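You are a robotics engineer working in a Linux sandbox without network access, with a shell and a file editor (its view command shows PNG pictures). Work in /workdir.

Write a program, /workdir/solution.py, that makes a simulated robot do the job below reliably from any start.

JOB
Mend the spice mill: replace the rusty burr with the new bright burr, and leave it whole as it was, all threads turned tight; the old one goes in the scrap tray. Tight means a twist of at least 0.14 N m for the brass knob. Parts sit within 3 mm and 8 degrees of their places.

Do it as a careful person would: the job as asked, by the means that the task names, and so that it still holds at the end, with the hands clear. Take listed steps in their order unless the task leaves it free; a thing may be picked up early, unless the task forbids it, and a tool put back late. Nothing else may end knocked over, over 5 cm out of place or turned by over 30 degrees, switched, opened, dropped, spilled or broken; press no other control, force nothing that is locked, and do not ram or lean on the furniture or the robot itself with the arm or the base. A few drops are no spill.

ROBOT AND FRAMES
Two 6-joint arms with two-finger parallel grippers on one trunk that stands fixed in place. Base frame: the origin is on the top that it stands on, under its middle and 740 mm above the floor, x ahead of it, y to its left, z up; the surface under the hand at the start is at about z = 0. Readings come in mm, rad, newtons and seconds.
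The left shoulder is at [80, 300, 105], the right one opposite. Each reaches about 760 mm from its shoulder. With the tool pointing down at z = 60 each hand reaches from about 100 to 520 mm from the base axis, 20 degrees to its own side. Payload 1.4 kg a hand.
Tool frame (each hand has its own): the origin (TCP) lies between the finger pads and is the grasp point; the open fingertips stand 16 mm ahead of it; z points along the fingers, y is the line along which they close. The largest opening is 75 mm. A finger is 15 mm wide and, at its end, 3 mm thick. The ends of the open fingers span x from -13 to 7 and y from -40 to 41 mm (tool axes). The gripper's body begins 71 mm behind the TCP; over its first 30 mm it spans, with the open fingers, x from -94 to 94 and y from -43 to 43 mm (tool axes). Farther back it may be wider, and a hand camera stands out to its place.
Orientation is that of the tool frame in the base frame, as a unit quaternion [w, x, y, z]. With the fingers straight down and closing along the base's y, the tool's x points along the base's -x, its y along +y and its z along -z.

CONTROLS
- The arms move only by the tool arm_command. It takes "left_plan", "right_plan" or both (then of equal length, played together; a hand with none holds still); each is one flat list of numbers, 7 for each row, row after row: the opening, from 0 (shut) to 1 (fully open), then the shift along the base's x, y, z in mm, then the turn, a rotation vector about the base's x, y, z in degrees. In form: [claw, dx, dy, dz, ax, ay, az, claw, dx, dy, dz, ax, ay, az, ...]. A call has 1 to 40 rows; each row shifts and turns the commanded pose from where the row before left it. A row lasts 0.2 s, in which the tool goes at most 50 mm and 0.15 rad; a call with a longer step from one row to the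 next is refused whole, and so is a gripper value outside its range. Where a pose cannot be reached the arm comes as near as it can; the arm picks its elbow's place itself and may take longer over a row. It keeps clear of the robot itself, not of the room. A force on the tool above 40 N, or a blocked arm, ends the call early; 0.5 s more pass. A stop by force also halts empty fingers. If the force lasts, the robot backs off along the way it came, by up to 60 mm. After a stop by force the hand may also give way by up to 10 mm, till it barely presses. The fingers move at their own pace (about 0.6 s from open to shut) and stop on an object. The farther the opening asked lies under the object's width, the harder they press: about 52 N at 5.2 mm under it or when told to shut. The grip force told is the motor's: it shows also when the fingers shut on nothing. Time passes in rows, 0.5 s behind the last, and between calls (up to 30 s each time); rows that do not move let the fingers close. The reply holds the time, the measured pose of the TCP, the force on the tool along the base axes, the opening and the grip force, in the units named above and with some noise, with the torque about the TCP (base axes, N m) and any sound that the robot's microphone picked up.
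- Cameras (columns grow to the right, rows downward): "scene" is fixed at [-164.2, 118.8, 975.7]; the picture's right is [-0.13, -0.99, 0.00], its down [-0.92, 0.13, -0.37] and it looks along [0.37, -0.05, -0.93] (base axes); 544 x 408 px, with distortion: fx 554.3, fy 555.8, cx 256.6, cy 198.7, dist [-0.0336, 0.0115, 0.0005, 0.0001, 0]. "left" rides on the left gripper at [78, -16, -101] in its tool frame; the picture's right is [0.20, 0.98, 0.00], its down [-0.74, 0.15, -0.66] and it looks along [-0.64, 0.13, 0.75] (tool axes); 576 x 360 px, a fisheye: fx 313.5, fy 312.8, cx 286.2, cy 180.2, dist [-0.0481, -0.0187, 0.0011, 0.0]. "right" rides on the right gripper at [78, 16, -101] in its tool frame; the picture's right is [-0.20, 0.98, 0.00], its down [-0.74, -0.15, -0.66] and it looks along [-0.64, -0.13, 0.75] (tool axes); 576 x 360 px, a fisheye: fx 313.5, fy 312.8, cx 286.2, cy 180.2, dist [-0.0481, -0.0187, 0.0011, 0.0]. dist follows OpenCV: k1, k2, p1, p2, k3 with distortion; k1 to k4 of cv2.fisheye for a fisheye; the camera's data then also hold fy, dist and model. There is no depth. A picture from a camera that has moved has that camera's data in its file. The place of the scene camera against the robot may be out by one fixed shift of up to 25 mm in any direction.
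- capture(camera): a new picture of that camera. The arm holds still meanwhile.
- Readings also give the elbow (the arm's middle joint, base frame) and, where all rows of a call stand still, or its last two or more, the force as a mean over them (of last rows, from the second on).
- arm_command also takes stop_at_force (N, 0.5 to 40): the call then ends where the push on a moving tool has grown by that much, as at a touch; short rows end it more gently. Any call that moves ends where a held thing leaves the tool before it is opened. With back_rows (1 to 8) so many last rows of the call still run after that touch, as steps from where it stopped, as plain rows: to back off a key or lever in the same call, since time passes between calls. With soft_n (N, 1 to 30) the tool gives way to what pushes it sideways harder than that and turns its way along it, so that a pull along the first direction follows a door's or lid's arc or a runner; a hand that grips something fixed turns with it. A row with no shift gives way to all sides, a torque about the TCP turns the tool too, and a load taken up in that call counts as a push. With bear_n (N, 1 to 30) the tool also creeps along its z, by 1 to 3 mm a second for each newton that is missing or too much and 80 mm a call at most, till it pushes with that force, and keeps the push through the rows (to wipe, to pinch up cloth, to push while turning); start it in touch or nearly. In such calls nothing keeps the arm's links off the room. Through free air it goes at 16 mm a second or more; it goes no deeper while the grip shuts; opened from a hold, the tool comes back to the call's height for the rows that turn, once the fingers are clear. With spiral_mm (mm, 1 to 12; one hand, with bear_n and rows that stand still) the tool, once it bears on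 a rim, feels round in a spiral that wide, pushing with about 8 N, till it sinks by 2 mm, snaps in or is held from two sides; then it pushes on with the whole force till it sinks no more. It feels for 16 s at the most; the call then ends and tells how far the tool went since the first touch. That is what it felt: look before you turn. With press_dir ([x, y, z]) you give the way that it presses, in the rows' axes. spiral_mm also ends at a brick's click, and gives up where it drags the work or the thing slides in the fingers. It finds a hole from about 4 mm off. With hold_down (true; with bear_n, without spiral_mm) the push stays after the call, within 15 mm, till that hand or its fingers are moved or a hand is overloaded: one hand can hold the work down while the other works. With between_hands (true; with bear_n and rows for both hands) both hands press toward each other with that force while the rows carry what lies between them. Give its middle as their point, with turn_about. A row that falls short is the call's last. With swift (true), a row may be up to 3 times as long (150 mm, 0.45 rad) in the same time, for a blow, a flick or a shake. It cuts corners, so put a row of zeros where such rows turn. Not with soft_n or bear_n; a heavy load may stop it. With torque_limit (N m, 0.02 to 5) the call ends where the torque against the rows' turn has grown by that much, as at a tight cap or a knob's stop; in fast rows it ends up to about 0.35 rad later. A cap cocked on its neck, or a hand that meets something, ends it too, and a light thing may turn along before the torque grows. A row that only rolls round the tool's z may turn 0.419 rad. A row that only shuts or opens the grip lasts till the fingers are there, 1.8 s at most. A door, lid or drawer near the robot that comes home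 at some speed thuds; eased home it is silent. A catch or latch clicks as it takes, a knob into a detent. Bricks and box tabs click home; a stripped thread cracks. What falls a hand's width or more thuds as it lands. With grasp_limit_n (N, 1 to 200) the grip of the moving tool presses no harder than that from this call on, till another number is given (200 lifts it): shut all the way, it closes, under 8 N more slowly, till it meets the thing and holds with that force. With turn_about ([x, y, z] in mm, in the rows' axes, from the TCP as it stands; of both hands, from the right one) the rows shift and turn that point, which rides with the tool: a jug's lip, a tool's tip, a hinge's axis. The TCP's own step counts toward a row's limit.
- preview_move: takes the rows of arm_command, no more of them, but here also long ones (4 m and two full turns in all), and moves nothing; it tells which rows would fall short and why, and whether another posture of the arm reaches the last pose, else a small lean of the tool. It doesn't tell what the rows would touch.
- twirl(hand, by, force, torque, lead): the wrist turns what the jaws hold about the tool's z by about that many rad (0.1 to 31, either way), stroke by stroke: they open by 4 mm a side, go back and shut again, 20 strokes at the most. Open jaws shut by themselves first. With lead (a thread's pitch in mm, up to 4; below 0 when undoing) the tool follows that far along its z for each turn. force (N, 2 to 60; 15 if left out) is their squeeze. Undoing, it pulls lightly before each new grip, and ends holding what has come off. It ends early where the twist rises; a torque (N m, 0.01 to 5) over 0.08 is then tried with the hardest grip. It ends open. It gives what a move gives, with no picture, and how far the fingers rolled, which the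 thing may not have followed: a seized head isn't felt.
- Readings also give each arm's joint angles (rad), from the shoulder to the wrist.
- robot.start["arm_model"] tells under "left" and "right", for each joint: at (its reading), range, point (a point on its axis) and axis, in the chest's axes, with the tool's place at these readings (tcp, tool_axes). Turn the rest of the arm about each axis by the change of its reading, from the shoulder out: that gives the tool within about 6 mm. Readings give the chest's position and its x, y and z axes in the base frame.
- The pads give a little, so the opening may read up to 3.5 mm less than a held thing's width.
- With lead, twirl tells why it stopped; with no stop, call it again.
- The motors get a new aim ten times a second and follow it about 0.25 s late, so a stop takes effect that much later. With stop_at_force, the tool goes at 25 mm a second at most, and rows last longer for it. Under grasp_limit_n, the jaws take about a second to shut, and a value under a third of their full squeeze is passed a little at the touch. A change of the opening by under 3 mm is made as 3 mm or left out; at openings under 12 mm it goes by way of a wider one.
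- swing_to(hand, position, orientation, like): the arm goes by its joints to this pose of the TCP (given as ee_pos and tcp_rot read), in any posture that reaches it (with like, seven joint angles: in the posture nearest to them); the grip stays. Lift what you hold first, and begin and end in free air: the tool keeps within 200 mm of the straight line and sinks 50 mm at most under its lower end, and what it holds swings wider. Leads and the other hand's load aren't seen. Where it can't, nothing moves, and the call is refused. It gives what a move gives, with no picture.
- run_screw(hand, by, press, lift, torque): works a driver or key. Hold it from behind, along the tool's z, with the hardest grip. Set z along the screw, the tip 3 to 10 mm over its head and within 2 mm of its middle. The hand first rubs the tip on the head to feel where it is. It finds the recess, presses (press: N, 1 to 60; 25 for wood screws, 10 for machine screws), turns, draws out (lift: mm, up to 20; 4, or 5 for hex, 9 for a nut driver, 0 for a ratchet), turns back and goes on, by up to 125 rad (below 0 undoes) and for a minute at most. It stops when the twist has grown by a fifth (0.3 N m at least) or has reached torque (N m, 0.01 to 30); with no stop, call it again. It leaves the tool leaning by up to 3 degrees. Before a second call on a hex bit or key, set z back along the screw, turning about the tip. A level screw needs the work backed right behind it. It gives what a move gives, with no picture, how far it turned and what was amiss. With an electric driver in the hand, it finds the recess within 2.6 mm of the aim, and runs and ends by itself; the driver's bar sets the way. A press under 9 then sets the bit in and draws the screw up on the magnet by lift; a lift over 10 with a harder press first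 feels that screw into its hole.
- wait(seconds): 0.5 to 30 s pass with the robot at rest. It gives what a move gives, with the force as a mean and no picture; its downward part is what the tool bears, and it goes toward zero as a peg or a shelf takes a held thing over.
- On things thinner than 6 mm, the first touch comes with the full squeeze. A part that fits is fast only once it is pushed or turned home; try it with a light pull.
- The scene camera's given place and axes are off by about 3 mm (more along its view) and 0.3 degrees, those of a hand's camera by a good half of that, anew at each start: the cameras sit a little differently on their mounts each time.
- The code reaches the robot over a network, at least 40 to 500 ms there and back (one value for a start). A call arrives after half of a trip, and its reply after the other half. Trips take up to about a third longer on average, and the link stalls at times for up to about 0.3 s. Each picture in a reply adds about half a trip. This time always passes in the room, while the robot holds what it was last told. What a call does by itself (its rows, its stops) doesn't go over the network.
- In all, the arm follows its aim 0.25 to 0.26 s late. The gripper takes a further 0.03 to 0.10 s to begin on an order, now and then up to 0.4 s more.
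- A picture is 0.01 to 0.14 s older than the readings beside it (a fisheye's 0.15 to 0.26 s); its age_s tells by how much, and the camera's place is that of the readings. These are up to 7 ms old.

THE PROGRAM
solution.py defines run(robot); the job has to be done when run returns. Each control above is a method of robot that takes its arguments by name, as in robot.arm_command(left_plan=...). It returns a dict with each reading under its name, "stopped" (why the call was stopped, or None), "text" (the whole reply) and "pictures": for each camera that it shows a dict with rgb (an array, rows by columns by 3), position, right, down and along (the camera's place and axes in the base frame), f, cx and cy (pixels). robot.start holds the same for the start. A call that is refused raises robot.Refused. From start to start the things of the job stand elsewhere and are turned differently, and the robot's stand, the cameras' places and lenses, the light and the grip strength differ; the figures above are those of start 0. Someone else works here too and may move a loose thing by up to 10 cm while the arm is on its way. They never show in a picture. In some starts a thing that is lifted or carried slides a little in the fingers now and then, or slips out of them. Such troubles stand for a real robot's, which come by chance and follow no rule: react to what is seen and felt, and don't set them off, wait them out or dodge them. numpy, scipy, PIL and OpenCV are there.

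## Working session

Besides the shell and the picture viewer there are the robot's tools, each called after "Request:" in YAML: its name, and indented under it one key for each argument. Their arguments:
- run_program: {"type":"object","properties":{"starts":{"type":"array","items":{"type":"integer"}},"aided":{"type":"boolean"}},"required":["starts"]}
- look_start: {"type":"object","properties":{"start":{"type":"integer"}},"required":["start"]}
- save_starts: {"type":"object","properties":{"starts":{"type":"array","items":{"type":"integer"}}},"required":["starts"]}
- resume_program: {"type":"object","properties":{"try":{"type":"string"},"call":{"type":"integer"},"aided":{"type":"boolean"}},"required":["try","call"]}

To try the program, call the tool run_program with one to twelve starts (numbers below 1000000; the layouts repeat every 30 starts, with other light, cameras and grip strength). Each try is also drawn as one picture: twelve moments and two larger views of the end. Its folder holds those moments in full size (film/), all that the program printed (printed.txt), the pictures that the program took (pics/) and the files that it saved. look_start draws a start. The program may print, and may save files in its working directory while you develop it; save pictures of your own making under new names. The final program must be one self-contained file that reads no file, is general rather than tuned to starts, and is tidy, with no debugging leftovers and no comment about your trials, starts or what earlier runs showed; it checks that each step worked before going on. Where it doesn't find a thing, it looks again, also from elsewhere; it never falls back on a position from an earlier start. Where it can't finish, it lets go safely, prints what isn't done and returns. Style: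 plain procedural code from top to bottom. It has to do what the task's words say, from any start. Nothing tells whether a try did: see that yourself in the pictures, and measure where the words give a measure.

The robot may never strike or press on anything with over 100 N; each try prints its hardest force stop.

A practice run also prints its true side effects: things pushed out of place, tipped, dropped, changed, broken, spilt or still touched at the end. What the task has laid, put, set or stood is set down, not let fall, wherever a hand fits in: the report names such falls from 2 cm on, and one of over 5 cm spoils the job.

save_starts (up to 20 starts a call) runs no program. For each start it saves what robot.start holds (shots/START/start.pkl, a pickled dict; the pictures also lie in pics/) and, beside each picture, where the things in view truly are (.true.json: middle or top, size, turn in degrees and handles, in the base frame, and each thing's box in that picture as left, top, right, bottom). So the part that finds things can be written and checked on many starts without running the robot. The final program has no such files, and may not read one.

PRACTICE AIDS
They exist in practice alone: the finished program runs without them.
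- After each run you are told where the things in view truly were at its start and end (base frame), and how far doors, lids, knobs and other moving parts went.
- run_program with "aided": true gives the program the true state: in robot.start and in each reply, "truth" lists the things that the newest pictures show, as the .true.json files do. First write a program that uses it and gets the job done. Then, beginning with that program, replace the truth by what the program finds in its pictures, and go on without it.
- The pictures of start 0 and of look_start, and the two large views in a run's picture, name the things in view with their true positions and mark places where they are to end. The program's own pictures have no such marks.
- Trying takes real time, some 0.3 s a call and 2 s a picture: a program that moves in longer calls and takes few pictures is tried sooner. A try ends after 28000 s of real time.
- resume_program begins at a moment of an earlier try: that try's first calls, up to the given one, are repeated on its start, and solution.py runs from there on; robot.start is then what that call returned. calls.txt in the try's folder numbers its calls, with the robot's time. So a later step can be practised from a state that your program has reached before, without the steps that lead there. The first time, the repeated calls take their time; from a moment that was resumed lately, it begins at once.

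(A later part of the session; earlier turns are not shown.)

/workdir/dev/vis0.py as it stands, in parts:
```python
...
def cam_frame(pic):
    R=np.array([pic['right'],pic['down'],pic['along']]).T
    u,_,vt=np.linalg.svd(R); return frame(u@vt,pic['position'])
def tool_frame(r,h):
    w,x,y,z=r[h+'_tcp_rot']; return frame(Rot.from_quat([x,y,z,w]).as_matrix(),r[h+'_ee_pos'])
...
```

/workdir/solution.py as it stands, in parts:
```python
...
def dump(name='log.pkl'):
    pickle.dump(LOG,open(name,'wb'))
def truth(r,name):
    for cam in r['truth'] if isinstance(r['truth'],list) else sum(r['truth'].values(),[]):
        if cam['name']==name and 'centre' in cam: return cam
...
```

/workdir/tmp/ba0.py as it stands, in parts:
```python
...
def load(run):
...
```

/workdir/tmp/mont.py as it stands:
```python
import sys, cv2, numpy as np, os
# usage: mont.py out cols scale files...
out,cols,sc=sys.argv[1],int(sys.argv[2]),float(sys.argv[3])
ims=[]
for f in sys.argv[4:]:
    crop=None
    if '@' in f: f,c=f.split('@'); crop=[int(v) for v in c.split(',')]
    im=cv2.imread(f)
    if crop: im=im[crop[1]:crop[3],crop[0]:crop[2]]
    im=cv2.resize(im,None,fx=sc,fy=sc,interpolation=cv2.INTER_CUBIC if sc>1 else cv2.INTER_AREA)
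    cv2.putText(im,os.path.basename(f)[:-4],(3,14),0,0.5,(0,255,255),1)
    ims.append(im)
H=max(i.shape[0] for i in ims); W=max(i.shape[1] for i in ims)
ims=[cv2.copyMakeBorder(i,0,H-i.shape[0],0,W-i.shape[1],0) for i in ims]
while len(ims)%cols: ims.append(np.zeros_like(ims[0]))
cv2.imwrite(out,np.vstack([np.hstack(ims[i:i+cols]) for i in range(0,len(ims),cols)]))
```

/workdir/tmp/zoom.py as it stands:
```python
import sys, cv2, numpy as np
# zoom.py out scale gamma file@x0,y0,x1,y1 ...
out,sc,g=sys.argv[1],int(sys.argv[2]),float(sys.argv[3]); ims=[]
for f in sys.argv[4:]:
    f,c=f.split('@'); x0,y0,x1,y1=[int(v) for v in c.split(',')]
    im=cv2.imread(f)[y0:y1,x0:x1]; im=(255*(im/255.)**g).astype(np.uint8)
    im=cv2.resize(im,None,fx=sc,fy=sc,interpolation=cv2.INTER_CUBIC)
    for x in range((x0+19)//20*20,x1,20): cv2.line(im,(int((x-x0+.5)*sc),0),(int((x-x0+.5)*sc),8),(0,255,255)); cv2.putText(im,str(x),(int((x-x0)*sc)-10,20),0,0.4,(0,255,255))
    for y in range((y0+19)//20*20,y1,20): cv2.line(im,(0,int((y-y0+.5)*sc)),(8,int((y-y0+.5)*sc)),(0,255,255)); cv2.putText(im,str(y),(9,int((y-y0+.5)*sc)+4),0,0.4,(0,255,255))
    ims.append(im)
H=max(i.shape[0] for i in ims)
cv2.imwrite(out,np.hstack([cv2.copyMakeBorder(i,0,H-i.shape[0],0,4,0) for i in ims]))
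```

```bash
cd /workdir && cat > tmp/mount2.py <<'E'
import sys,os; sys.path.insert(0,'dev')
from vis0 import *
for h in ('left','right'):
    M=[]
    for s in os.listdir('shots'):
        st=pickle.load(open(f'shots/{s}/start.pkl','rb')); M.append(inv(tool_frame(st,h))@cam_frame(st['pictures'][h]))
    M=np.array(M); print(np.round(M.mean(0),4), np.round(M[:,:3,3].std(0),2), Rot.from_matrix(M[:,:3,:3]).mean().as_rotvec())
E
python3 tmp/mount2.py
cat > dev/a_geom.py <<'E'
from types import SimpleNamespace

import cv2
import numpy as np
from scipy.spatial.transform import Rotation

UP = np.array([0.0, 0.0, 1.0])


class Trouble(Exception):
    """A step that cannot be carried out as things stand."""


# ---------------------------------------------------------------- frames (mm, rad)

def frame(rotation=np.eye(3), position=(0, 0, 0)):
    T = np.eye(4)
    T[:3, :3], T[:3, 3] = rotation, position
    return T


def shift(x=0.0, y=0.0, z=0.0):
    return frame(position=(x, y, z))


def rot(vector):
    return cv2.Rodrigues(np.asarray(vector, float))[0]


def rotvec(rotation):
    return Rotation.from_matrix(rotation).as_rotvec()


def spin(degrees):
    return frame(rot(UP * np.radians(degrees)))


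def inv(T):
    return frame(T[:3, :3].T, -T[:3, :3].T @ T[:3, 3])


def apply(T, points):
    return np.asarray(points, float) @ T[:3, :3].T + T[:3, 3]


def unit(v):
    return v / (np.linalg.norm(v, axis=-1, keepdims=True) + 1e-12)


def difference(A, B):
    """Shift and turn, in the outer axes, that take frame A to frame B."""
    return np.r_[B[:3, 3] - A[:3, 3], rotvec(B[:3, :3] @ A[:3, :3].T)]


def displaced(T, d):
    return frame(rot(d[3:]) @ T[:3, :3], T[:3, 3] + d[:3])


def heading(v):
    return np.degrees(np.arctan2(v[1], v[0]))


def tilt(T):
    return np.degrees(np.arccos(np.clip(T[2, 2], -1, 1)))


def wrap(degrees, period=360.0):
    return (degrees + period / 2) % period - period / 2


def tool_pose(position, yaw, lean=0.0):
    """Fingers down, the camera looking along yaw, the fingertips swung forward by lean (degrees)."""
    R = Rotation.from_euler("ZY", [yaw, -lean], degrees=True).as_matrix()
    return frame(R @ np.diag([-1.0, 1.0, -1.0]), position)


E
cat > dev/b_arm.py <<'E'
# ---------------------------------------------------------------- the arms

MOVING = [0, 1, 3, 4, 5, 6]
DEAD_BAND = np.array([0.008, 0.011, 0.016, 0.015, 0.014, 0.019])
FULL_GAP = 75.0
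CAMERA_MOUNT = {"left": frame(rot([-0.2755, -0.6162, -1.4366]), (77.9, -16.0, -101.1)),
                "right": frame(rot([-0.2755, -0.6162, -1.4366]), (77.5, 15.8, -100.4))}


def new_arm(robot, side):
    model = robot.start["arm_model"][side]
    chest = np.array(robot.start["chest position"])
    arm = SimpleNamespace(
        robot=robot, side=side,
        at=np.array(model["at"])[MOVING], limits=np.array(model["range"])[MOVING],
        points=np.array(model["point"])[MOVING] + chest, axes=unit(np.array(model["axis"])[MOVING]),
        tool=frame(Rotation.from_matrix(np.array(model["tool_axes"]).T).as_matrix(), model["tcp"] + chest),
        offsets=np.zeros(6), slack=np.zeros(6), band=DEAD_BAND.copy(), opening=FULL_GAP,
        mount=CAMERA_MOUNT[side], trim=np.zeros(3))
    take_reading(arm, robot.start)
    arm.home = arm.q.copy()
    return arm


def forward(arm, q):
    """The tool's frame and the Jacobian at joint angles q."""
    T = np.eye(4)
    axes, points = [], []
    for axis, point, angle in zip(arm.axes, arm.points, q - arm.at):
        axes.append(T[:3, :3] @ axis)
        points.append(apply(T, point))
        R = rot(axis * angle)
        T = T @ frame(R, point - R @ point)
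    T = T @ arm.tool
    return T, np.vstack([np.cross(axes, T[:3, 3] - np.array(points)).T, np.array(axes).T])


def inverse(arm, T, q):
    """Joint angles near q that give the frame T, or None."""
    scale = np.array([1, 1, 1, 200, 200, 200])
    for _ in range(40):
        now, J = forward(arm, q)
        error = difference(now, T) * scale
        if np.linalg.norm(error) < 0.02:
            return q
        J = J * scale[:, None]
        step = np.linalg.solve(J.T @ J + 4 * np.eye(6), J.T @ error)
        q = q + step * min(1.0, 0.4 / np.abs(step).max())
    return None


def take_reading(arm, reply):
    w, x, y, z = reply[arm.side + "_tcp_rot"]
    read = frame(Rotation.from_quat([x, y, z, w]).as_matrix(), reply[arm.side + "_ee_pos"])
    joints = np.array(reply[arm.side + "_joint angles"])[MOVING]
    q = inverse(arm, read, joints)
    arm.q = joints if q is None else q
    arm.gap = reply[arm.side + "_finger_gap"]
    arm.force = np.array(reply[arm.side + "_ft_force"])
    arm.torque = np.array(reply[arm.side + "_wrist_torque"])
    arm.reply = reply


def pose(arm, q=None):
    """Where the tool truly is, by the calibration so far."""
    return shift(*arm.trim) @ forward(arm, (arm.q if q is None else q) + arm.offsets)[0]


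def joints_for(arm, T, near=None, margin=0.03):
    """Motor angles that truly put the tool at T, or None if they lie outside the joints' range."""
    q = inverse(arm, shift(*-arm.trim) @ T, (arm.q if near is None else near) + arm.offsets)
    if q is None:
        return None
    q = q - arm.offsets
    return q if np.all(q > arm.limits[:, 0] + margin) and np.all(q < arm.limits[:, 1] - margin) else None


def plan_rows(arm, path, opening):
    """Rows that lead through the joint angles of path, each joint's aim leading it by its dead band."""
    rows, last, slack = [], arm.q, arm.slack
    aim = forward(arm, last + slack)[0]
    for q in path:
        slack = np.clip(slack + (q - last) * arm.band / 0.0015, -arm.band, arm.band)
        wanted = forward(arm, np.clip(q + slack, arm.limits[:, 0] + 0.004, arm.limits[:, 1] - 0.004))[0]
        step = difference(aim, wanted)
        parts = int(max(np.linalg.norm(step[:3]) / 48, np.linalg.norm(step[3:]) / 0.145)) + 1
        rows += [[opening / FULL_GAP, *step[:3] / parts, *np.degrees(step[3:]) / parts]] * parts
        aim, last = wanted, q
    return rows, slack


def send(arm, rows, **options):
    for first in range(0, len(rows), 40):
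        flat = [float(v) for row in rows[first:first + 40] for v in row]
        take_reading(arm, arm.robot.arm_command(**{arm.side + "_plan": flat}, **options))
        if arm.reply["stopped"]:
            break
    return arm.reply["stopped"]


def still(arm, count=1):
    return [[arm.opening / FULL_GAP, 0, 0, 0, 0, 0, 0]] * count


def follow(arm, path, **options):
    """Leads the joints along path; tells why the move was stopped, if it was."""
    rows, slack = plan_rows(arm, path, arm.opening)
    stopped = send(arm, rows + still(arm), **options)
    arm.slack = np.zeros(6) if stopped else np.clip(slack + path[-1] - arm.q, -arm.band, arm.band)
    return stopped


def straight(arm, T, stride=25.0, start=None):
    """Joint path of a straight move of the tool to T, or None if it leaves the arm's reach."""
    q = arm.q if start is None else start
    origin = pose(arm, q)
    d = difference(origin, T)
    count = int(max(np.linalg.norm(d[:3]) / stride, np.linalg.norm(d[3:]) / min(0.1, stride / 200))) + 1
    path = []
    for k in range(1, count + 1):
        q = joints_for(arm, displaced(origin, d * k / count), q, margin=0.0 if k == count else -0.03)
        if q is None:
            return None
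        path.append(q)
    return path


def move(arm, T, within=None, stride=25.0):
    """Straight move through free air; within (mm) asks for corrections till the tool is that near."""
    for _ in range(6):
        path = straight(arm, T, stride)
        if path is None:
            raise Trouble(f"a place is out of the {arm.side} arm's reach")
        if follow(arm, path):
            raise Trouble(f"the {arm.side} arm was stopped on its way")
        error = difference(pose(arm), T)
        if within is None or (np.linalg.norm(error[:3]) < within and np.linalg.norm(error[3:]) < within / 80):
            return


def set_opening(arm, opening, **options):
    arm.opening = opening
    send(arm, still(arm, 3), **options)


E
cat > dev/harness.py <<'E'
# ---- development harness
import pickle, time, traceback
np.set_printoptions(suppress=True, linewidth=200, precision=2)
LOG=[]; DBG=open('dbg.txt','w')
def dbg(*a): print(*a,file=DBG); DBG.flush()
class Tap:
    def __init__(s,robot): s._r=robot; s.start=robot.start; s.Refused=robot.Refused; s.n=0; s.truth={}; s._t(robot.start)
    def _t(s,r):
        for t in r.get('truth') or []:
            if 'centre' in t: s.truth[t['name']]=t
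    def __getattr__(s,name):
        f=getattr(s._r,name)
        def g(**kw):
            r=f(**kw); s.n+=1; s._t(r); LOG.append((name,kw,r)); return r
        return g
def ang(T):
    a=Rotation.from_matrix(T[:3,:3]@np.diag([-1.,1,-1])).as_euler('ZYX',degrees=True); return np.round([a[0],-a[1],a[2]],1)
def show(arm,tag=''):
    T=pose(arm); r=arm.reply
    dbg(f"#{arm.robot.n} {tag} t={r['time_s']} p={np.round(T[:3,3],1)} a={ang(T)} F={arm.force} T={arm.torque} gap={arm.gap} g={r[arm.side+'_grip_force']} stop={r['stopped']}")
def extra(r): return [l for l in r['text'].split('\n') if not l.startswith(('left','right','chest','time_s'))]
def run(robot):
    tap=Tap(robot)
    try: main(tap)
    except Exception: dbg(traceback.format_exc()); print(traceback.format_exc()[-600:])
    finally: pickle.dump((robot.start,LOG),open('log.pkl','wb'))
E
cat > dev/ex4.py <<'E'
def main(robot):
    L,R=new_arm(robot,'left'),new_arm(robot,'right')
    rng=np.random.default_rng(1)
    for arm,s in ((L,1),(R,-1)):
        move(arm,tool_pose((300,s*250,150),-s*10,10)); 
        for g in (75,55,35,18,0):
            set_opening(arm,g); show(arm,'gap'); robot.capture(camera=arm.side)
        move(arm,tool_pose((300,s*290,100),0,-10))
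        for g in (0,18,35,55,75):
            set_opening(arm,g); show(arm,'gap'); robot.capture(camera=arm.side)
    move(L,tool_pose((260,200,200),-40,20))
    for i in range(12):
        T=tool_pose(np.array([235,60,200])+rng.normal(size=3)*(8 if i<6 else 2),-55,25)
        es=[]
        for k in range(4):
            move(L,T); e=difference(pose(L),T); es.append((round(np.linalg.norm(e[:3]),1),round(np.degrees(np.linalg.norm(e[3:])),1)))
            if k==0: e0=(joints_for(L,T)-L.q)*1000
        dbg(np.array(es).ravel(),np.round(e0))
    set_opening(L,40)
    move(R,tool_pose((260,-200,170),40,20))
    for yaw in (-90,-45,0,20):
        move(L,tool_pose((250,90,190),yaw,15)); show(L)
        move(R,tool_pose((235,-50,200),85,40)); show(R); robot.capture(camera='right')
E
cat dev/a_geom.py dev/b_arm.py dev/harness.py dev/ex4.py > solution.py
```

```text
[[ 2.027000e-01 -7.385000e-01 -6.430000e-01  7.776840e+01]
 [ 9.792000e-01  1.530000e-01  1.331000e-01 -1.607620e+01]
 [ 1.000000e-04 -6.566000e-01  7.542000e-01 -1.011745e+02]
 [ 0.000000e+00  0.000000e+00  0.000000e+00  1.000000e+00]] [0.3  0.24 0.18] [-0.59939203 -0.48813519  1.3038708 ]
[[-2.029000e-01 -7.384000e-01 -6.431000e-01  7.753130e+01]
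 [ 9.792000e-01 -1.531000e-01 -1.330000e-01  1.592760e+01]
 [-2.000000e-04 -6.567000e-01  7.541000e-01 -1.003846e+02]
 [ 0.000000e+00  0.000000e+00  0.000000e+00  1.000000e+00]] [0.57 0.61 0.19] [-0.51520399 -0.63245724  1.68988043]
```

```bash
cd /workdir && python3 - <<'E'
s=open('dev/b_arm.py').read()
s=s.replace('frame(rot([-0.2755, -0.6162, -1.4366]), (77.9, -16.0, -101.1))','frame(rot([-0.5994, -0.4881, 1.3039]), (77.8, -16.1, -101.2))').replace('frame(rot([-0.2755, -0.6162, -1.4366]), (77.5, 15.8, -100.4))','frame(rot([-0.5152, -0.6325, 1.6899]), (77.5, 15.9, -100.4))')
open('dev/b_arm.py','w').write(s)
E
cat dev/a_geom.py dev/b_arm.py dev/harness.py dev/ex4.py > solution.py
```

```text
(no output)
```

Request:
run_program:
  starts: [4]
  aided: true

```text
start 4: the program ran to its end; ended at 114 s after 107 calls; force stops 0; side effects: none; picture: runs/007_start4/film.png
truly, at the start (base frame, mm): bright burr middle [207.0, 135.0, 36.0], turned -97.0 degrees; mill crank middle [235.0, -5.0, 123.0], turned -90.0 degrees; brass knob middle [235.0, 30.0, 124.0], turned -90.0 degrees; rusty burr middle [235.0, 30.0, 78.0], turned -90.0 degrees; scrap tray top [185.0, -91.0, 4.0], turned -140.0 degrees; mill leaflet middle [562.0, 23.0, 133.0], turned -78.0 degrees; scrap tray middle [185.0, -91.0, 13.0], turned -140.0 degrees
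truly, at the end (base frame, mm): bright burr middle [207.0, 135.0, 36.0], turned -97.0 degrees; mill crank middle [235.0, -5.0, 123.0], turned -90.0 degrees; brass knob middle [235.0, 30.0, 124.0], turned -90.0 degrees; rusty burr middle [235.0, 30.0, 78.0], turned -90.0 degrees; scrap tray top [185.0, -91.0, 4.0], turned -140.0 degrees; scrap tray middle [185.0, -91.0, 13.0], turned -140.0 degrees; mill leaflet middle [562.0, 23.0, 133.0], turned -78.0 degrees
```

```bash
cd /workdir && cut -c1-170 runs/007_start4/dbg.txt | sed -n '1,5p;21,50p'; P=runs/007_start4/pics; python3 tmp/mont.py tmp/m.png 3 0.95 $(ls $P/*_left.png | sed -n '7p;9p;11p') $(ls $P/*_right.png | tail -4 | head -3)
```

```text
#2 gap t=3.0 p=[299.4 250.1 147.9] a=[-9.8 10.1  0.2] F=[3.6 0.2 2.2] T=[-0.04  0.06 -0.07] gap=75.0 g=0.0 stop=None
#4 gap t=4.7 p=[299.3 250.1 147.7] a=[-9.8 10.1  0.2] F=[2.4 0.2 2.1] T=[-0.06  0.05 -0.05] gap=54.9 g=0.1 stop=None
#6 gap t=6.3 p=[299.2 250.  147.6] a=[-9.8 10.1  0.2] F=[2.6 0.3 2.1] T=[-0.04  0.07 -0.09] gap=35.0 g=0.1 stop=None
#8 gap t=8.0 p=[299.1 250.  147.5] a=[-9.8 10.1  0.2] F=[1.1 1.2 2.5] T=[-0.03  0.06 -0.06] gap=17.9 g=0.2 stop=None
#10 gap t=9.7 p=[299.  250.  147.5] a=[-9.8 10.   0.2] F=[2.5 0.9 0.6] T=[-0.06  0.09 -0.08] gap=0.0 g=44.5 stop=None
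[2.8 0.4 2.6 0.4 1.4 0.  1.5 0.5] [-1. -6.  3.  7.  1.  5.]
[5.4 1.  1.5 0.3 2.1 0.5 2.2 0.5] [ 1.  4. 13.  0.  2. -2.]
[1.9 0.7 1.5 0.4 1.3 0.3 2.  0.4] [-5.  1. -1. -5. -2.  6.]
[2.4 0.3 1.5 0.4 1.  0.4 0.7 0.6] [10.  4. -2.  4.  6.  7.]
[3.5 0.5 2.3 0.4 1.2 0.3 1.3 0.3] [ -3.   1. -11.   2.   2.   1.]
[1.6 0.2 1.7 0.4 1.3 0.6 0.9 0.4] [ 3. -3.  5. -1.  1.  6.]
[2.  0.3 2.6 0.5 0.6 0.2 1.3 0.1] [-1.  2. -8.  3.  4.  0.]
[0.6 0.6 0.6 0.3 1.  0.2 1.1 0.2] [-3. -2. -0.  0. -3.  7.]
[1.4 0.3 0.2 0.3 2.9 0.4 2.1 0.3] [ 1.  6. -3.  0.  1. -2.]
[1.5 0.4 1.5 0.4 1.9 0.2 1.4 0.1] [ 2.  0. -3. -1. -1.  7.]
[3.  0.6 1.8 0.5 1.5 0.3 1.5 0.5] [-2.  4. -9. -3. -0.  6.]
[1.1 0.  0.4 0.1 2.  0.3 0.7 0.3] [-4. -2.  3. -1. -1. -3.]
#96  t=100.6 p=[248.6  92.3 188.6] a=[-90.3  14.6  -0.1] F=[-4.1  2.4 -4.4] T=[ 0.02 -0.08  0.06] gap=40.0 g=0.0 stop=None
#97  t=103.2 p=[234.4 -49.4 198.4] a=[85.9 39.7 -0.6] F=[-1.9 -1.4 -3. ] T=[-0.12  0.06 -0.07] gap=75.0 g=0.1 stop=None
#99  t=105.9 p=[250.6  90.6 187.5] a=[-45.4  14.4   0.1] F=[ 0.4  0.8 -0.6] T=[ 0.03  0.08 -0.07] gap=40.0 g=0.0 stop=None
#100  t=106.9 p=[234.4 -49.4 199.9] a=[85.1 40.2 -0. ] F=[-1.9 -0.2 -2.6] T=[-0.02 -0.17  0.01] gap=75.0 g=0.0 stop=None
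#102  t=109.6 p=[249.6  91.3 189.5] a=[-0.1 14.9  0.3] F=[-2.5  3.7 -4.8] T=[-0.08 -0.03 -0.08] gap=40.0 g=0.1 stop=None
#103  t=110.6 p=[234.4 -49.  200.5] a=[85.2 40.1  0.1] F=[-2.8 -0.6 -3.4] T=[ 0.01 -0.05 -0.07] gap=75.0 g=0.0 stop=None
#105  t=112.5 p=[251.   90.6 190.9] a=[20.2 15.2  0.4] F=[-1.2  4.2 -4.5] T=[-0.07  0.01 -0.1 ] gap=40.0 g=0.1 stop=None
#106  t=113.5 p=[234.3 -49.2 200.7] a=[85.  40.2  0.1] F=[0.6 1.5 1. ] T=[ 0.08 -0.04  0.06] gap=75.0 g=0.0 stop=None
```

View /workdir/tmp/m.png

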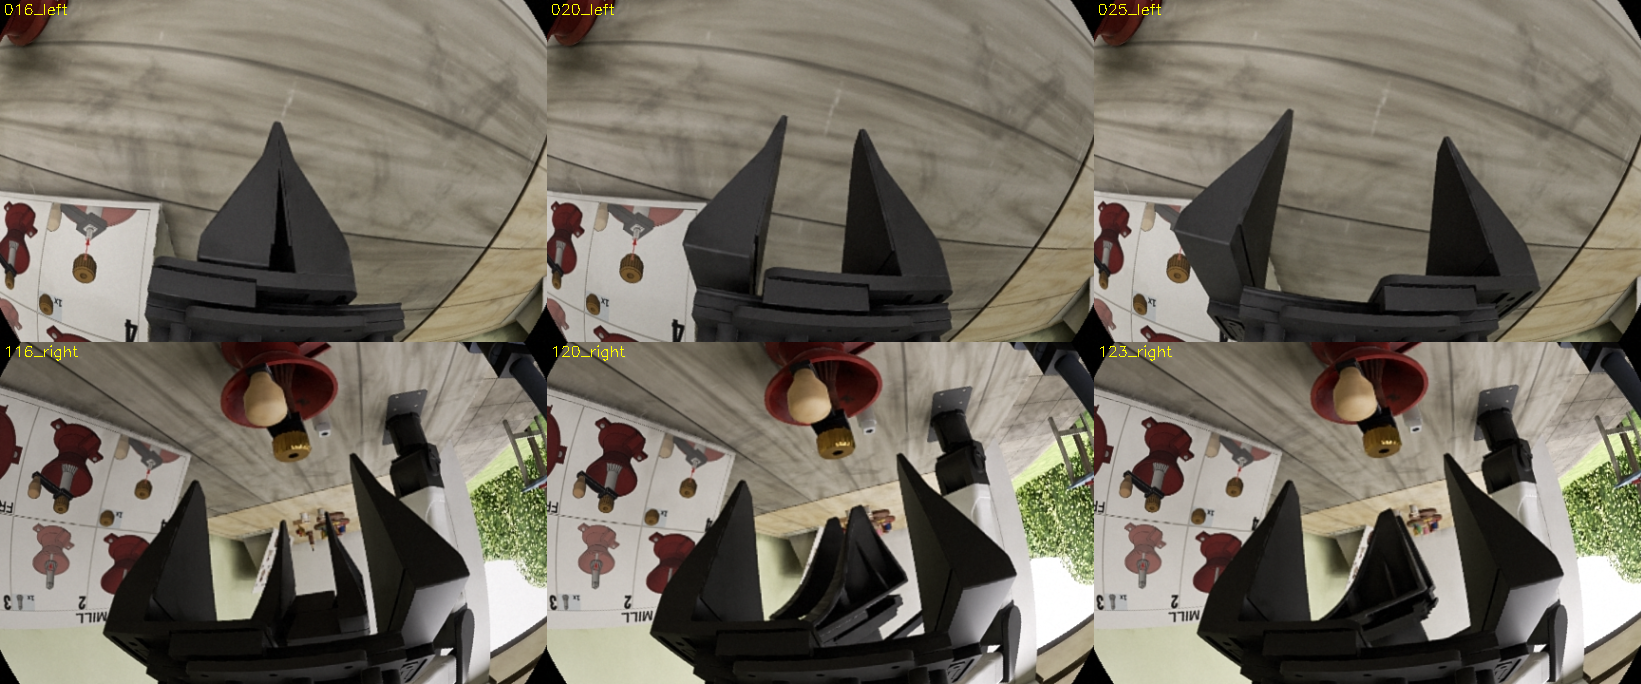

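```bash
cd /workdir && cat > tmp/core.py <<'E'
import glob, pickle
exec(''.join(open(f).read() for f in sorted(glob.glob('/workdir/dev/[a-f]_*.py'))))
np.set_printoptions(suppress=True, linewidth=200, precision=2)
def fake(start): return SimpleNamespace(start=start)
E
cat > tmp/an4.py <<'E'
exec(open('tmp/core.py').read())
st,L=pickle.load(open('runs/007_start4/log.pkl','rb'))
arm=new_arm(fake(st),'left'); C=forward(arm,arm.q)[0]; rec=[]
for name,kw,r in L:
    if 'left_plan' in kw:
        for row in np.reshape(kw['left_plan'],(-1,7)): C=displaced(C,np.r_[row[1:4],np.radians(row[4:])])
        take_reading(arm,r); rec.append((inverse(arm,C,arm.q),arm.q))
for i in range(25,58):
    c,q=rec[i]; c0,q0=rec[i-1]
    print(' | '.join(f"{(c-c0)[j]*1000:4.0f} {(q-q0)[j]*1000:4.0f} {(c-q)[j]*1000:4.0f}" for j in range(6)))
E
python3 tmp/an4.py;  P=runs/007_start4/pics; python3 tmp/zoom.py tmp/m.png 4 0.45 $P/123_right.png@220,160,380,320  $P/116_right.png@250,160,400,320
```

```text
 -14  -17   -4 |   49   23   10 |  -64  -34  -15 |   33    3   13 |  -33  -11  -10 |  -47  -20  -17
  16    6    7 |    4    1   12 |   -2   -2  -16 |    4    2   15 |   28    7   11 |   38    9   13
   4    2    9 |    3    6    9 |   -1   -1  -15 |    2    4   13 |  -11   -1    1 |  -22    1  -10
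   2    5    6 |  -22   -2  -11 |    7    0   -9 |  -21   -1   -7 |   -1   -0    0 |  -16  -10  -17
  29   29    6 |  -24  -25  -11 |   79   64    6 |  -41  -35  -13 |   24   11   13 |   64   32   15
 -16   -7   -3 |    7    1   -4 |  -32   -4  -22 |   19   -1    7 |    2    4   11 |    1    2   14
  16    5    7 |    1   -1   -2 |   -7   -7  -22 |   11    0   17 |  -22   -5   -6 |  -16   -2   -0
 -12   -4    0 |   11    2    6 |    2   -3  -17 |    2    8   12 |   21    5   11 |   10    2    7
 -41  -37   -4 |   23   22    8 |  -26  -26  -17 |  -12   -0    0 |  -44  -19  -14 |  -64  -40  -17
  16    6    6 |  -21   -1  -12 |   32    2   13 |   -9   -0   -8 |   14   -2    2 |   38    5   16
 -16   -5   -5 |   -1    1  -14 |    3   -1   17 |   -4    1  -12 |   14    7    9 |    1    9    8
  13    6    2 |   -2   -0  -15 |    4    2   19 |   -1    0  -14 |  -28   -2  -17 |  -38  -11  -18
  24   17    8 |  -11  -13  -14 |    1    8   12 |   39    6   19 |   35    3   15 |   57   22   17
  -6   -1    3 |   16   -0    2 |  -32    0  -20 |    3    4   18 |    4    8   11 |    0    5   12
  -2   -2    3 |    6   -1    9 |   -8   -7  -22 |  -10   -2   10 |  -28   -7  -11 |  -38   -8  -17
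   7    3    8 |    3    1   11 |   -1   -4  -19 |    9    6   14 |   23    4    8 |   38    4   16
 -26   -8  -10 |  -25   -2  -13 |   -4   -1  -22 |    9    4   19 |  -27   -3  -16 |  -47  -16  -15
  -3   -4   -9 |   -2    1  -16 |   -0   -2  -20 |    0    1   18 |   -3   -6  -13 |   38   11   13
   7    0   -2 |   -3   -1  -18 |   16    1   -5 |  -13   -1    6 |   28    6    9 |  -38   -6  -20
   5    3   -0 |   -2   -4  -17 |    4   -1   -1 |    3   -0    9 |  -28   -4  -15 |   25    1    4
  33   25    7 |   27    1   10 |   17    9    8 |  -31  -10  -11 |   41   12   13 |   40   29   14
   1    5    3 |    6    5   11 |  -32   -2  -22 |    0   -2  -10 |    1    7    7 |  -33   -0  -19
 -16   -6   -7 |    1    5    7 |   -1  -10  -14 |   19   -0   10 |  -28   -7  -14 |   -5   -6  -18
  14    3    4 |  -22   -1  -13 |   32   -0   19 |   11    6   14 |    4   -2   -8 |   38    7   13
 -37  -26   -7 |   -4   -5  -13 |    7   11   15 |   -9   -0    6 |  -13   -6  -15 |  -59  -31  -14
  12    3    1 |    4    1  -10 |  -32   -2  -15 |   -6   -0   -0 |   -1   -5  -11 |   38   14   10
 -10   -5   -3 |   -2   -6   -6 |   -1    0  -16 |   -2    0   -3 |   28    4   13 |  -38   -9  -19
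  14    8    3 |   20    2   12 |   -1   -1  -16 |   -5    1   -8 |   -3    2    8 |   34    5   10
 -25  -11  -11 |   21   17   16 |  -11   -3  -25 |  -11   -6  -14 |  -29   -6  -15 |  -42  -18  -15
  -2   -6   -7 |    4    9   11 |   -9  -15  -19 |   -3   -3  -14 |   -0   -3  -12 |   38   12   11
  16    6    2 |  -22   -0  -11 |   32   -1   15 |    4    2  -12 |   28    6   10 |  -38   -9  -19
 -15   -6   -7 |   -4   -1  -14 |    7    1   21 |   -5   -1  -15 |  -26   -6  -10 |   38    9   11
  -8    0  -15 |  -12  -10  -16 |    5    2   24 |   39    9   14 |    3    2   -8 |  -45   -9  -25
```

View /workdir/tmp/m.png

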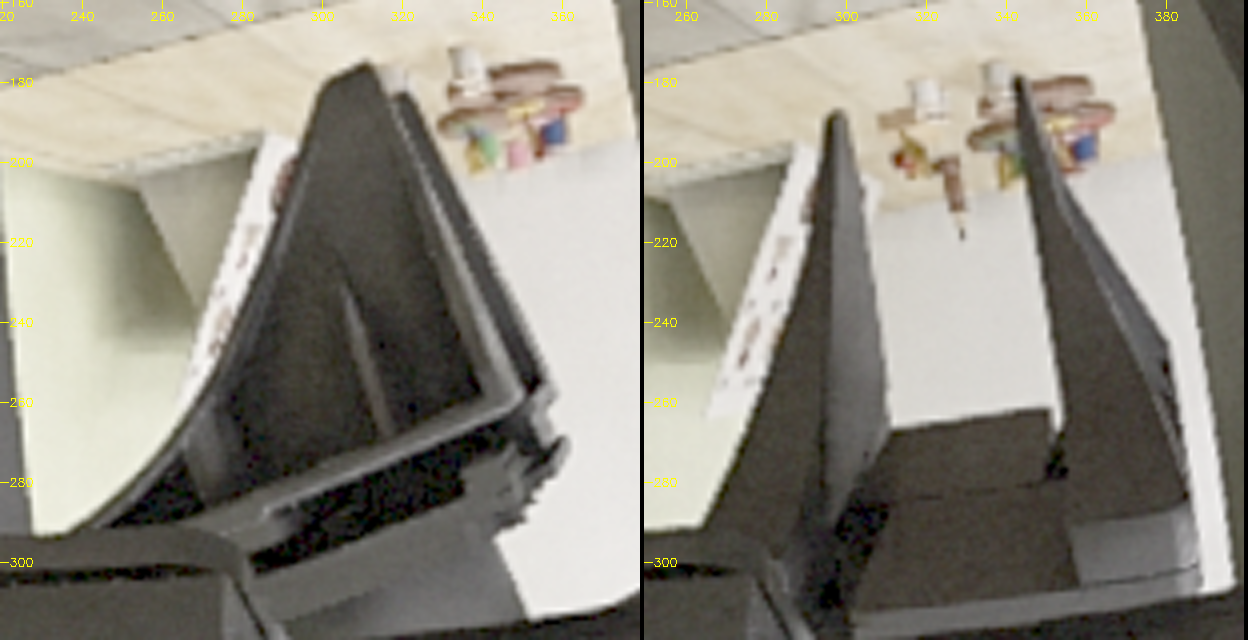

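```bash
cd /workdir && cat > dev/ex5.py <<'E'
def nudge(arm,q,n,bf,gain,thr,ns):
    e=q-arm.q
    act=np.abs(e)>thr
    slack=np.where(act,np.sign(e)*arm.band*bf,arm.slack*.6)
    goal=arm.q+np.where(act,e*gain,0)
    A=forward(arm,arm.q+arm.slack)[0]; B=forward(arm,goal+slack)[0]; d=difference(A,B)
    w=np.diff(np.r_[0,1-(1-np.arange(1,n+1)/n)**2])
    send(arm,[[arm.opening/75,*d[:3]*k,*np.degrees(d[3:])*k] for k in w]+still(arm,ns))
    arm.slack=np.clip(slack+goal-arm.q,-arm.band*bf,arm.band*bf)
def main(robot):
    L=new_arm(robot,'left')
    move(L,tool_pose((260,200,200),-40,20))
    for v in [(1,.7,1,.002,1),(4,1,1,.002,1),(4,.8,1,.002,1),(8,1,1,.002,1),(8,.8,1,.002,1),(4,1,.7,.0015,1)]:
        rng=np.random.default_rng(1); E=[]
        for i in range(8):
            T=tool_pose(np.array([235,60,200])+rng.normal(size=3)*(8 if i<4 else 2),-55,25)
            move(L,T); es=[np.linalg.norm(difference(pose(L),T)[:3])]
            for k in range(4):
                nudge(L,joints_for(L,T),*v); es.append(np.linalg.norm(difference(pose(L),T)[:3]))
            E.append(es)
        dbg(v,np.mean(E,0),np.max(E,0),np.min(E,1))
E
cat dev/a_geom.py dev/b_arm.py dev/harness.py dev/ex5.py > solution.py
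```

```text
(no output)
```

Request:
run_program:
  starts: [4,16,9]
  aided: true

```text
start 4: the program ran to its end; ended at 401 s after 241 calls; force stops 0; side effects: none; picture: runs/008_start4/film.png
truly, at the start (base frame, mm): bright burr middle [207.0, 135.0, 36.0], turned -97.0 degrees; mill crank middle [235.0, -5.0, 123.0], turned -90.0 degrees; brass knob middle [235.0, 30.0, 124.0], turned -90.0 degrees; rusty burr middle [235.0, 30.0, 78.0], turned -90.0 degrees; scrap tray top [185.0, -91.0, 4.0], turned -140.0 degrees; mill leaflet middle [562.0, 23.0, 133.0], turned -78.0 degrees; scrap tray middle [185.0, -91.0, 13.0], turned -140.0 degrees
truly, at the end (base frame, mm): bright burr middle [207.0, 135.0, 36.0], turned -97.0 degrees; mill crank middle [235.0, -5.0, 123.0], turned -90.0 degrees; brass knob middle [235.0, 30.0, 124.0], turned -90.0 degrees; rusty burr middle [235.0, 30.0, 78.0], turned -90.0 degrees; scrap tray top [185.0, -91.0, 4.0], turned -140.0 degrees; scrap tray middle [185.0, -91.0, 13.0], turned -140.0 degrees; mill leaflet middle [562.0, 23.0, 133.0], turned -78.0 degrees

start 16: the program ran to its end; ended at 439 s after 241 calls; force stops 0; side effects: none; picture: runs/008_start16/film.png
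truly, at the start (base frame, mm): bright burr middle [337.0, 192.0, 36.0], turned -127.0 degrees; mill crank middle [235.0, -5.0, 123.0], turned -90.0 degrees; brass knob middle [235.0, 30.0, 124.0], turned -90.0 degrees; rusty burr middle [235.0, 30.0, 78.0], turned -90.0 degrees; scrap tray top [279.0, -93.0, 4.0], turned 117.0 degrees; scrap tray middle [279.0, -93.0, 13.0], turned 117.0 degrees; mill leaflet middle [518.0, -6.0, 133.0], turned -94.0 degrees
truly, at the end (base frame, mm): bright burr middle [337.0, 192.0, 36.0], turned -127.0 degrees; mill crank middle [235.0, -5.0, 123.0], turned -90.0 degrees; brass knob middle [235.0, 30.0, 124.0], turned -90.0 degrees; rusty burr middle [235.0, 30.0, 78.0], turned -90.0 degrees; scrap tray top [279.0, -93.0, 4.0], turned 117.0 degrees; scrap tray middle [279.0, -93.0, 13.0], turned 117.0 degrees; mill leaflet middle [518.0, -6.0, 133.0], turned -94.0 degrees

start 9: the program ran to its end; ended at 388 s after 241 calls; force stops 0; side effects: none; picture: runs/008_start9/film.png
truly, at the start (base frame, mm): bright burr middle [160.0, 204.0, 36.0], turned 173.0 degrees; mill crank middle [185.0, -5.0, 123.0], turned -90.0 degrees; brass knob middle [185.0, 30.0, 124.0], turned -90.0 degrees; rusty burr middle [185.0, 30.0, 78.0], turned -90.0 degrees; scrap tray top [180.0, -110.0, 4.0], turned -27.0 degrees; mill leaflet middle [544.0, 111.0, 133.0], turned -84.0 degrees; scrap tray middle [180.0, -110.0, 13.0], turned -27.0 degrees
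truly, at the end (base frame, mm): bright burr middle [160.0, 204.0, 36.0], turned 173.0 degrees; mill crank middle [185.0, -5.0, 123.0], turned -90.0 degrees; brass knob middle [185.0, 30.0, 124.0], turned -90.0 degrees; rusty burr middle [185.0, 30.0, 78.0], turned -90.0 degrees; scrap tray top [180.0, -110.0, 4.0], turned -27.0 degrees; scrap tray middle [180.0, -110.0, 13.0], turned -27.0 degrees; mill leaflet middle [544.0, 111.0, 133.0], turned -84.0 degrees
```

```bash
cd /workdir && cat runs/008_start*/dbg.txt
```

```text
(1, 0.7, 1, 0.002, 1) [3.5  2.24 1.78 1.51 1.38] [6.32 3.43 2.81 2.49 2.06] [1.   1.32 1.6  0.97 1.19 0.66 0.54 2.06]
(4, 1, 1, 0.002, 1) [2.48 1.01 0.83 0.86 0.78] [5.37 1.75 1.2  1.19 1.26] [0.87 0.32 0.4  0.66 0.79 0.38 0.84 0.7 ]
(4, 0.8, 1, 0.002, 1) [2.33 1.33 1.22 1.07 1.02] [3.91 2.98 2.63 1.84 1.99] [0.55 1.51 0.54 1.01 0.82 0.33 0.77 0.42]
(8, 1, 1, 0.002, 1) [1.95 1.33 1.2  1.07 0.92] [3.43 2.08 2.12 2.9  1.53] [1.18 0.35 1.31 0.6  0.79 0.38 0.3  0.38]
(8, 0.8, 1, 0.002, 1) [2.   1.3  0.92 0.77 0.75] [3.15 2.49 1.92 1.68 1.26] [0.67 0.84 1.   0.41 0.46 0.27 0.37 1.26]
(4, 1, 0.7, 0.0015, 1) [1.68 1.21 1.07 1.01 0.7 ] [3.49 1.85 1.87 2.28 1.96] [1.25 0.65 0.85 0.38 0.51 0.19 0.5  0.37]
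(1, 0.7, 1, 0.002, 1) [2.33 1.61 1.29 1.03 0.94] [4.08 2.47 2.69 2.47 2.18] [0.53 0.2  0.63 0.5  0.61 0.32 0.84 2.18]
(4, 1, 1, 0.002, 1) [1.97 1.88 1.36 1.19 0.92] [2.54 4.13 2.11 2.15 1.69] [1.49 0.97 0.52 0.28 0.85 1.39 0.97 0.4 ]
(4, 0.8, 1, 0.002, 1) [2.38 1.74 1.48 1.07 1.05] [5.88 2.5  2.36 1.73 2.71] [0.47 1.26 1.31 0.37 0.96 0.94 0.48 0.94]
(8, 1, 1, 0.002, 1) [1.47 1.73 1.36 1.05 0.79] [2.23 3.54 3.27 1.66 1.34] [1.19 0.66 0.6  0.73 0.85 0.41 0.39 0.9 ]
(8, 0.8, 1, 0.002, 1) [2.18 1.91 1.36 1.1  0.76] [4.12 3.06 3.15 2.55 1.48] [0.27 0.82 0.4  0.75 0.37 0.28 0.7  0.83]
(4, 1, 0.7, 0.0015, 1) [1.84 1.34 1.03 0.95 0.94] [3.43 2.06 1.78 1.68 1.31] [0.63 1.01 0.46 0.85 0.62 1.03 0.52 0.22]
(1, 0.7, 1, 0.002, 1) [2.3  1.72 1.31 1.27 1.26] [3.91 3.17 1.88 3.48 3.41] [1.23 0.53 0.11 0.38 1.88 0.51 0.46 1.29]
(4, 1, 1, 0.002, 1) [1.56 1.05 1.11 1.   0.64] [2.37 2.55 2.64 2.55 1.5 ] [0.28 0.83 0.68 0.44 0.05 0.42 0.59 0.05]
(4, 0.8, 1, 0.002, 1) [2.04 1.6  1.37 1.21 1.12] [2.99 2.07 2.25 1.93 1.84] [0.65 1.01 1.32 1.41 0.43 0.53 1.32 1.26]
(8, 1, 1, 0.002, 1) [1.6  1.33 1.49 1.37 1.04] [2.92 3.92 2.82 2.85 1.76] [1.62 1.02 1.04 0.51 0.6  0.59 0.5  0.48]
(8, 0.8, 1, 0.002, 1) [2.15 1.54 1.42 1.2  1.13] [3.51 2.04 2.47 1.87 1.42] [0.5  0.48 1.19 0.69 1.32 1.31 0.49 0.71]
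(4, 1, 0.7, 0.0015, 1) [1.68 1.12 1.58 1.18 1.18] [3.15 2.32 2.54 2.35 2.05] [0.41 0.68 1.18 0.63 0.42 0.95 0.61 0.99]
```

```bash
cd /workdir && P=runs/007_start4/pics; python3 tmp/zoom.py tmp/a.png 3 0.5 $P/025_left.png@70,100,490,360;  python3 tmp/zoom.py tmp/b.png 3 0.5 $P/016_left.png@70,100,490,360; python3 tmp/mont.py tmp/m.png 1 1 tmp/a.png tmp/b.png; ls $P | grep png | tr '\n' ' '
```

```text
000_left.png 000_right.png 000_scene.png 003_left.png 005_left.png 008_left.png 010_left.png 012_left.png 016_left.png 018_left.png 020_left.png 023_left.png 025_left.png 029_right.png 031_right.png 033_right.png 036_right.png 038_right.png 041_right.png 044_right.png 046_right.png 048_right.png 050_right.png 116_right.png 120_right.png 123_right.png 127_right.png 
```

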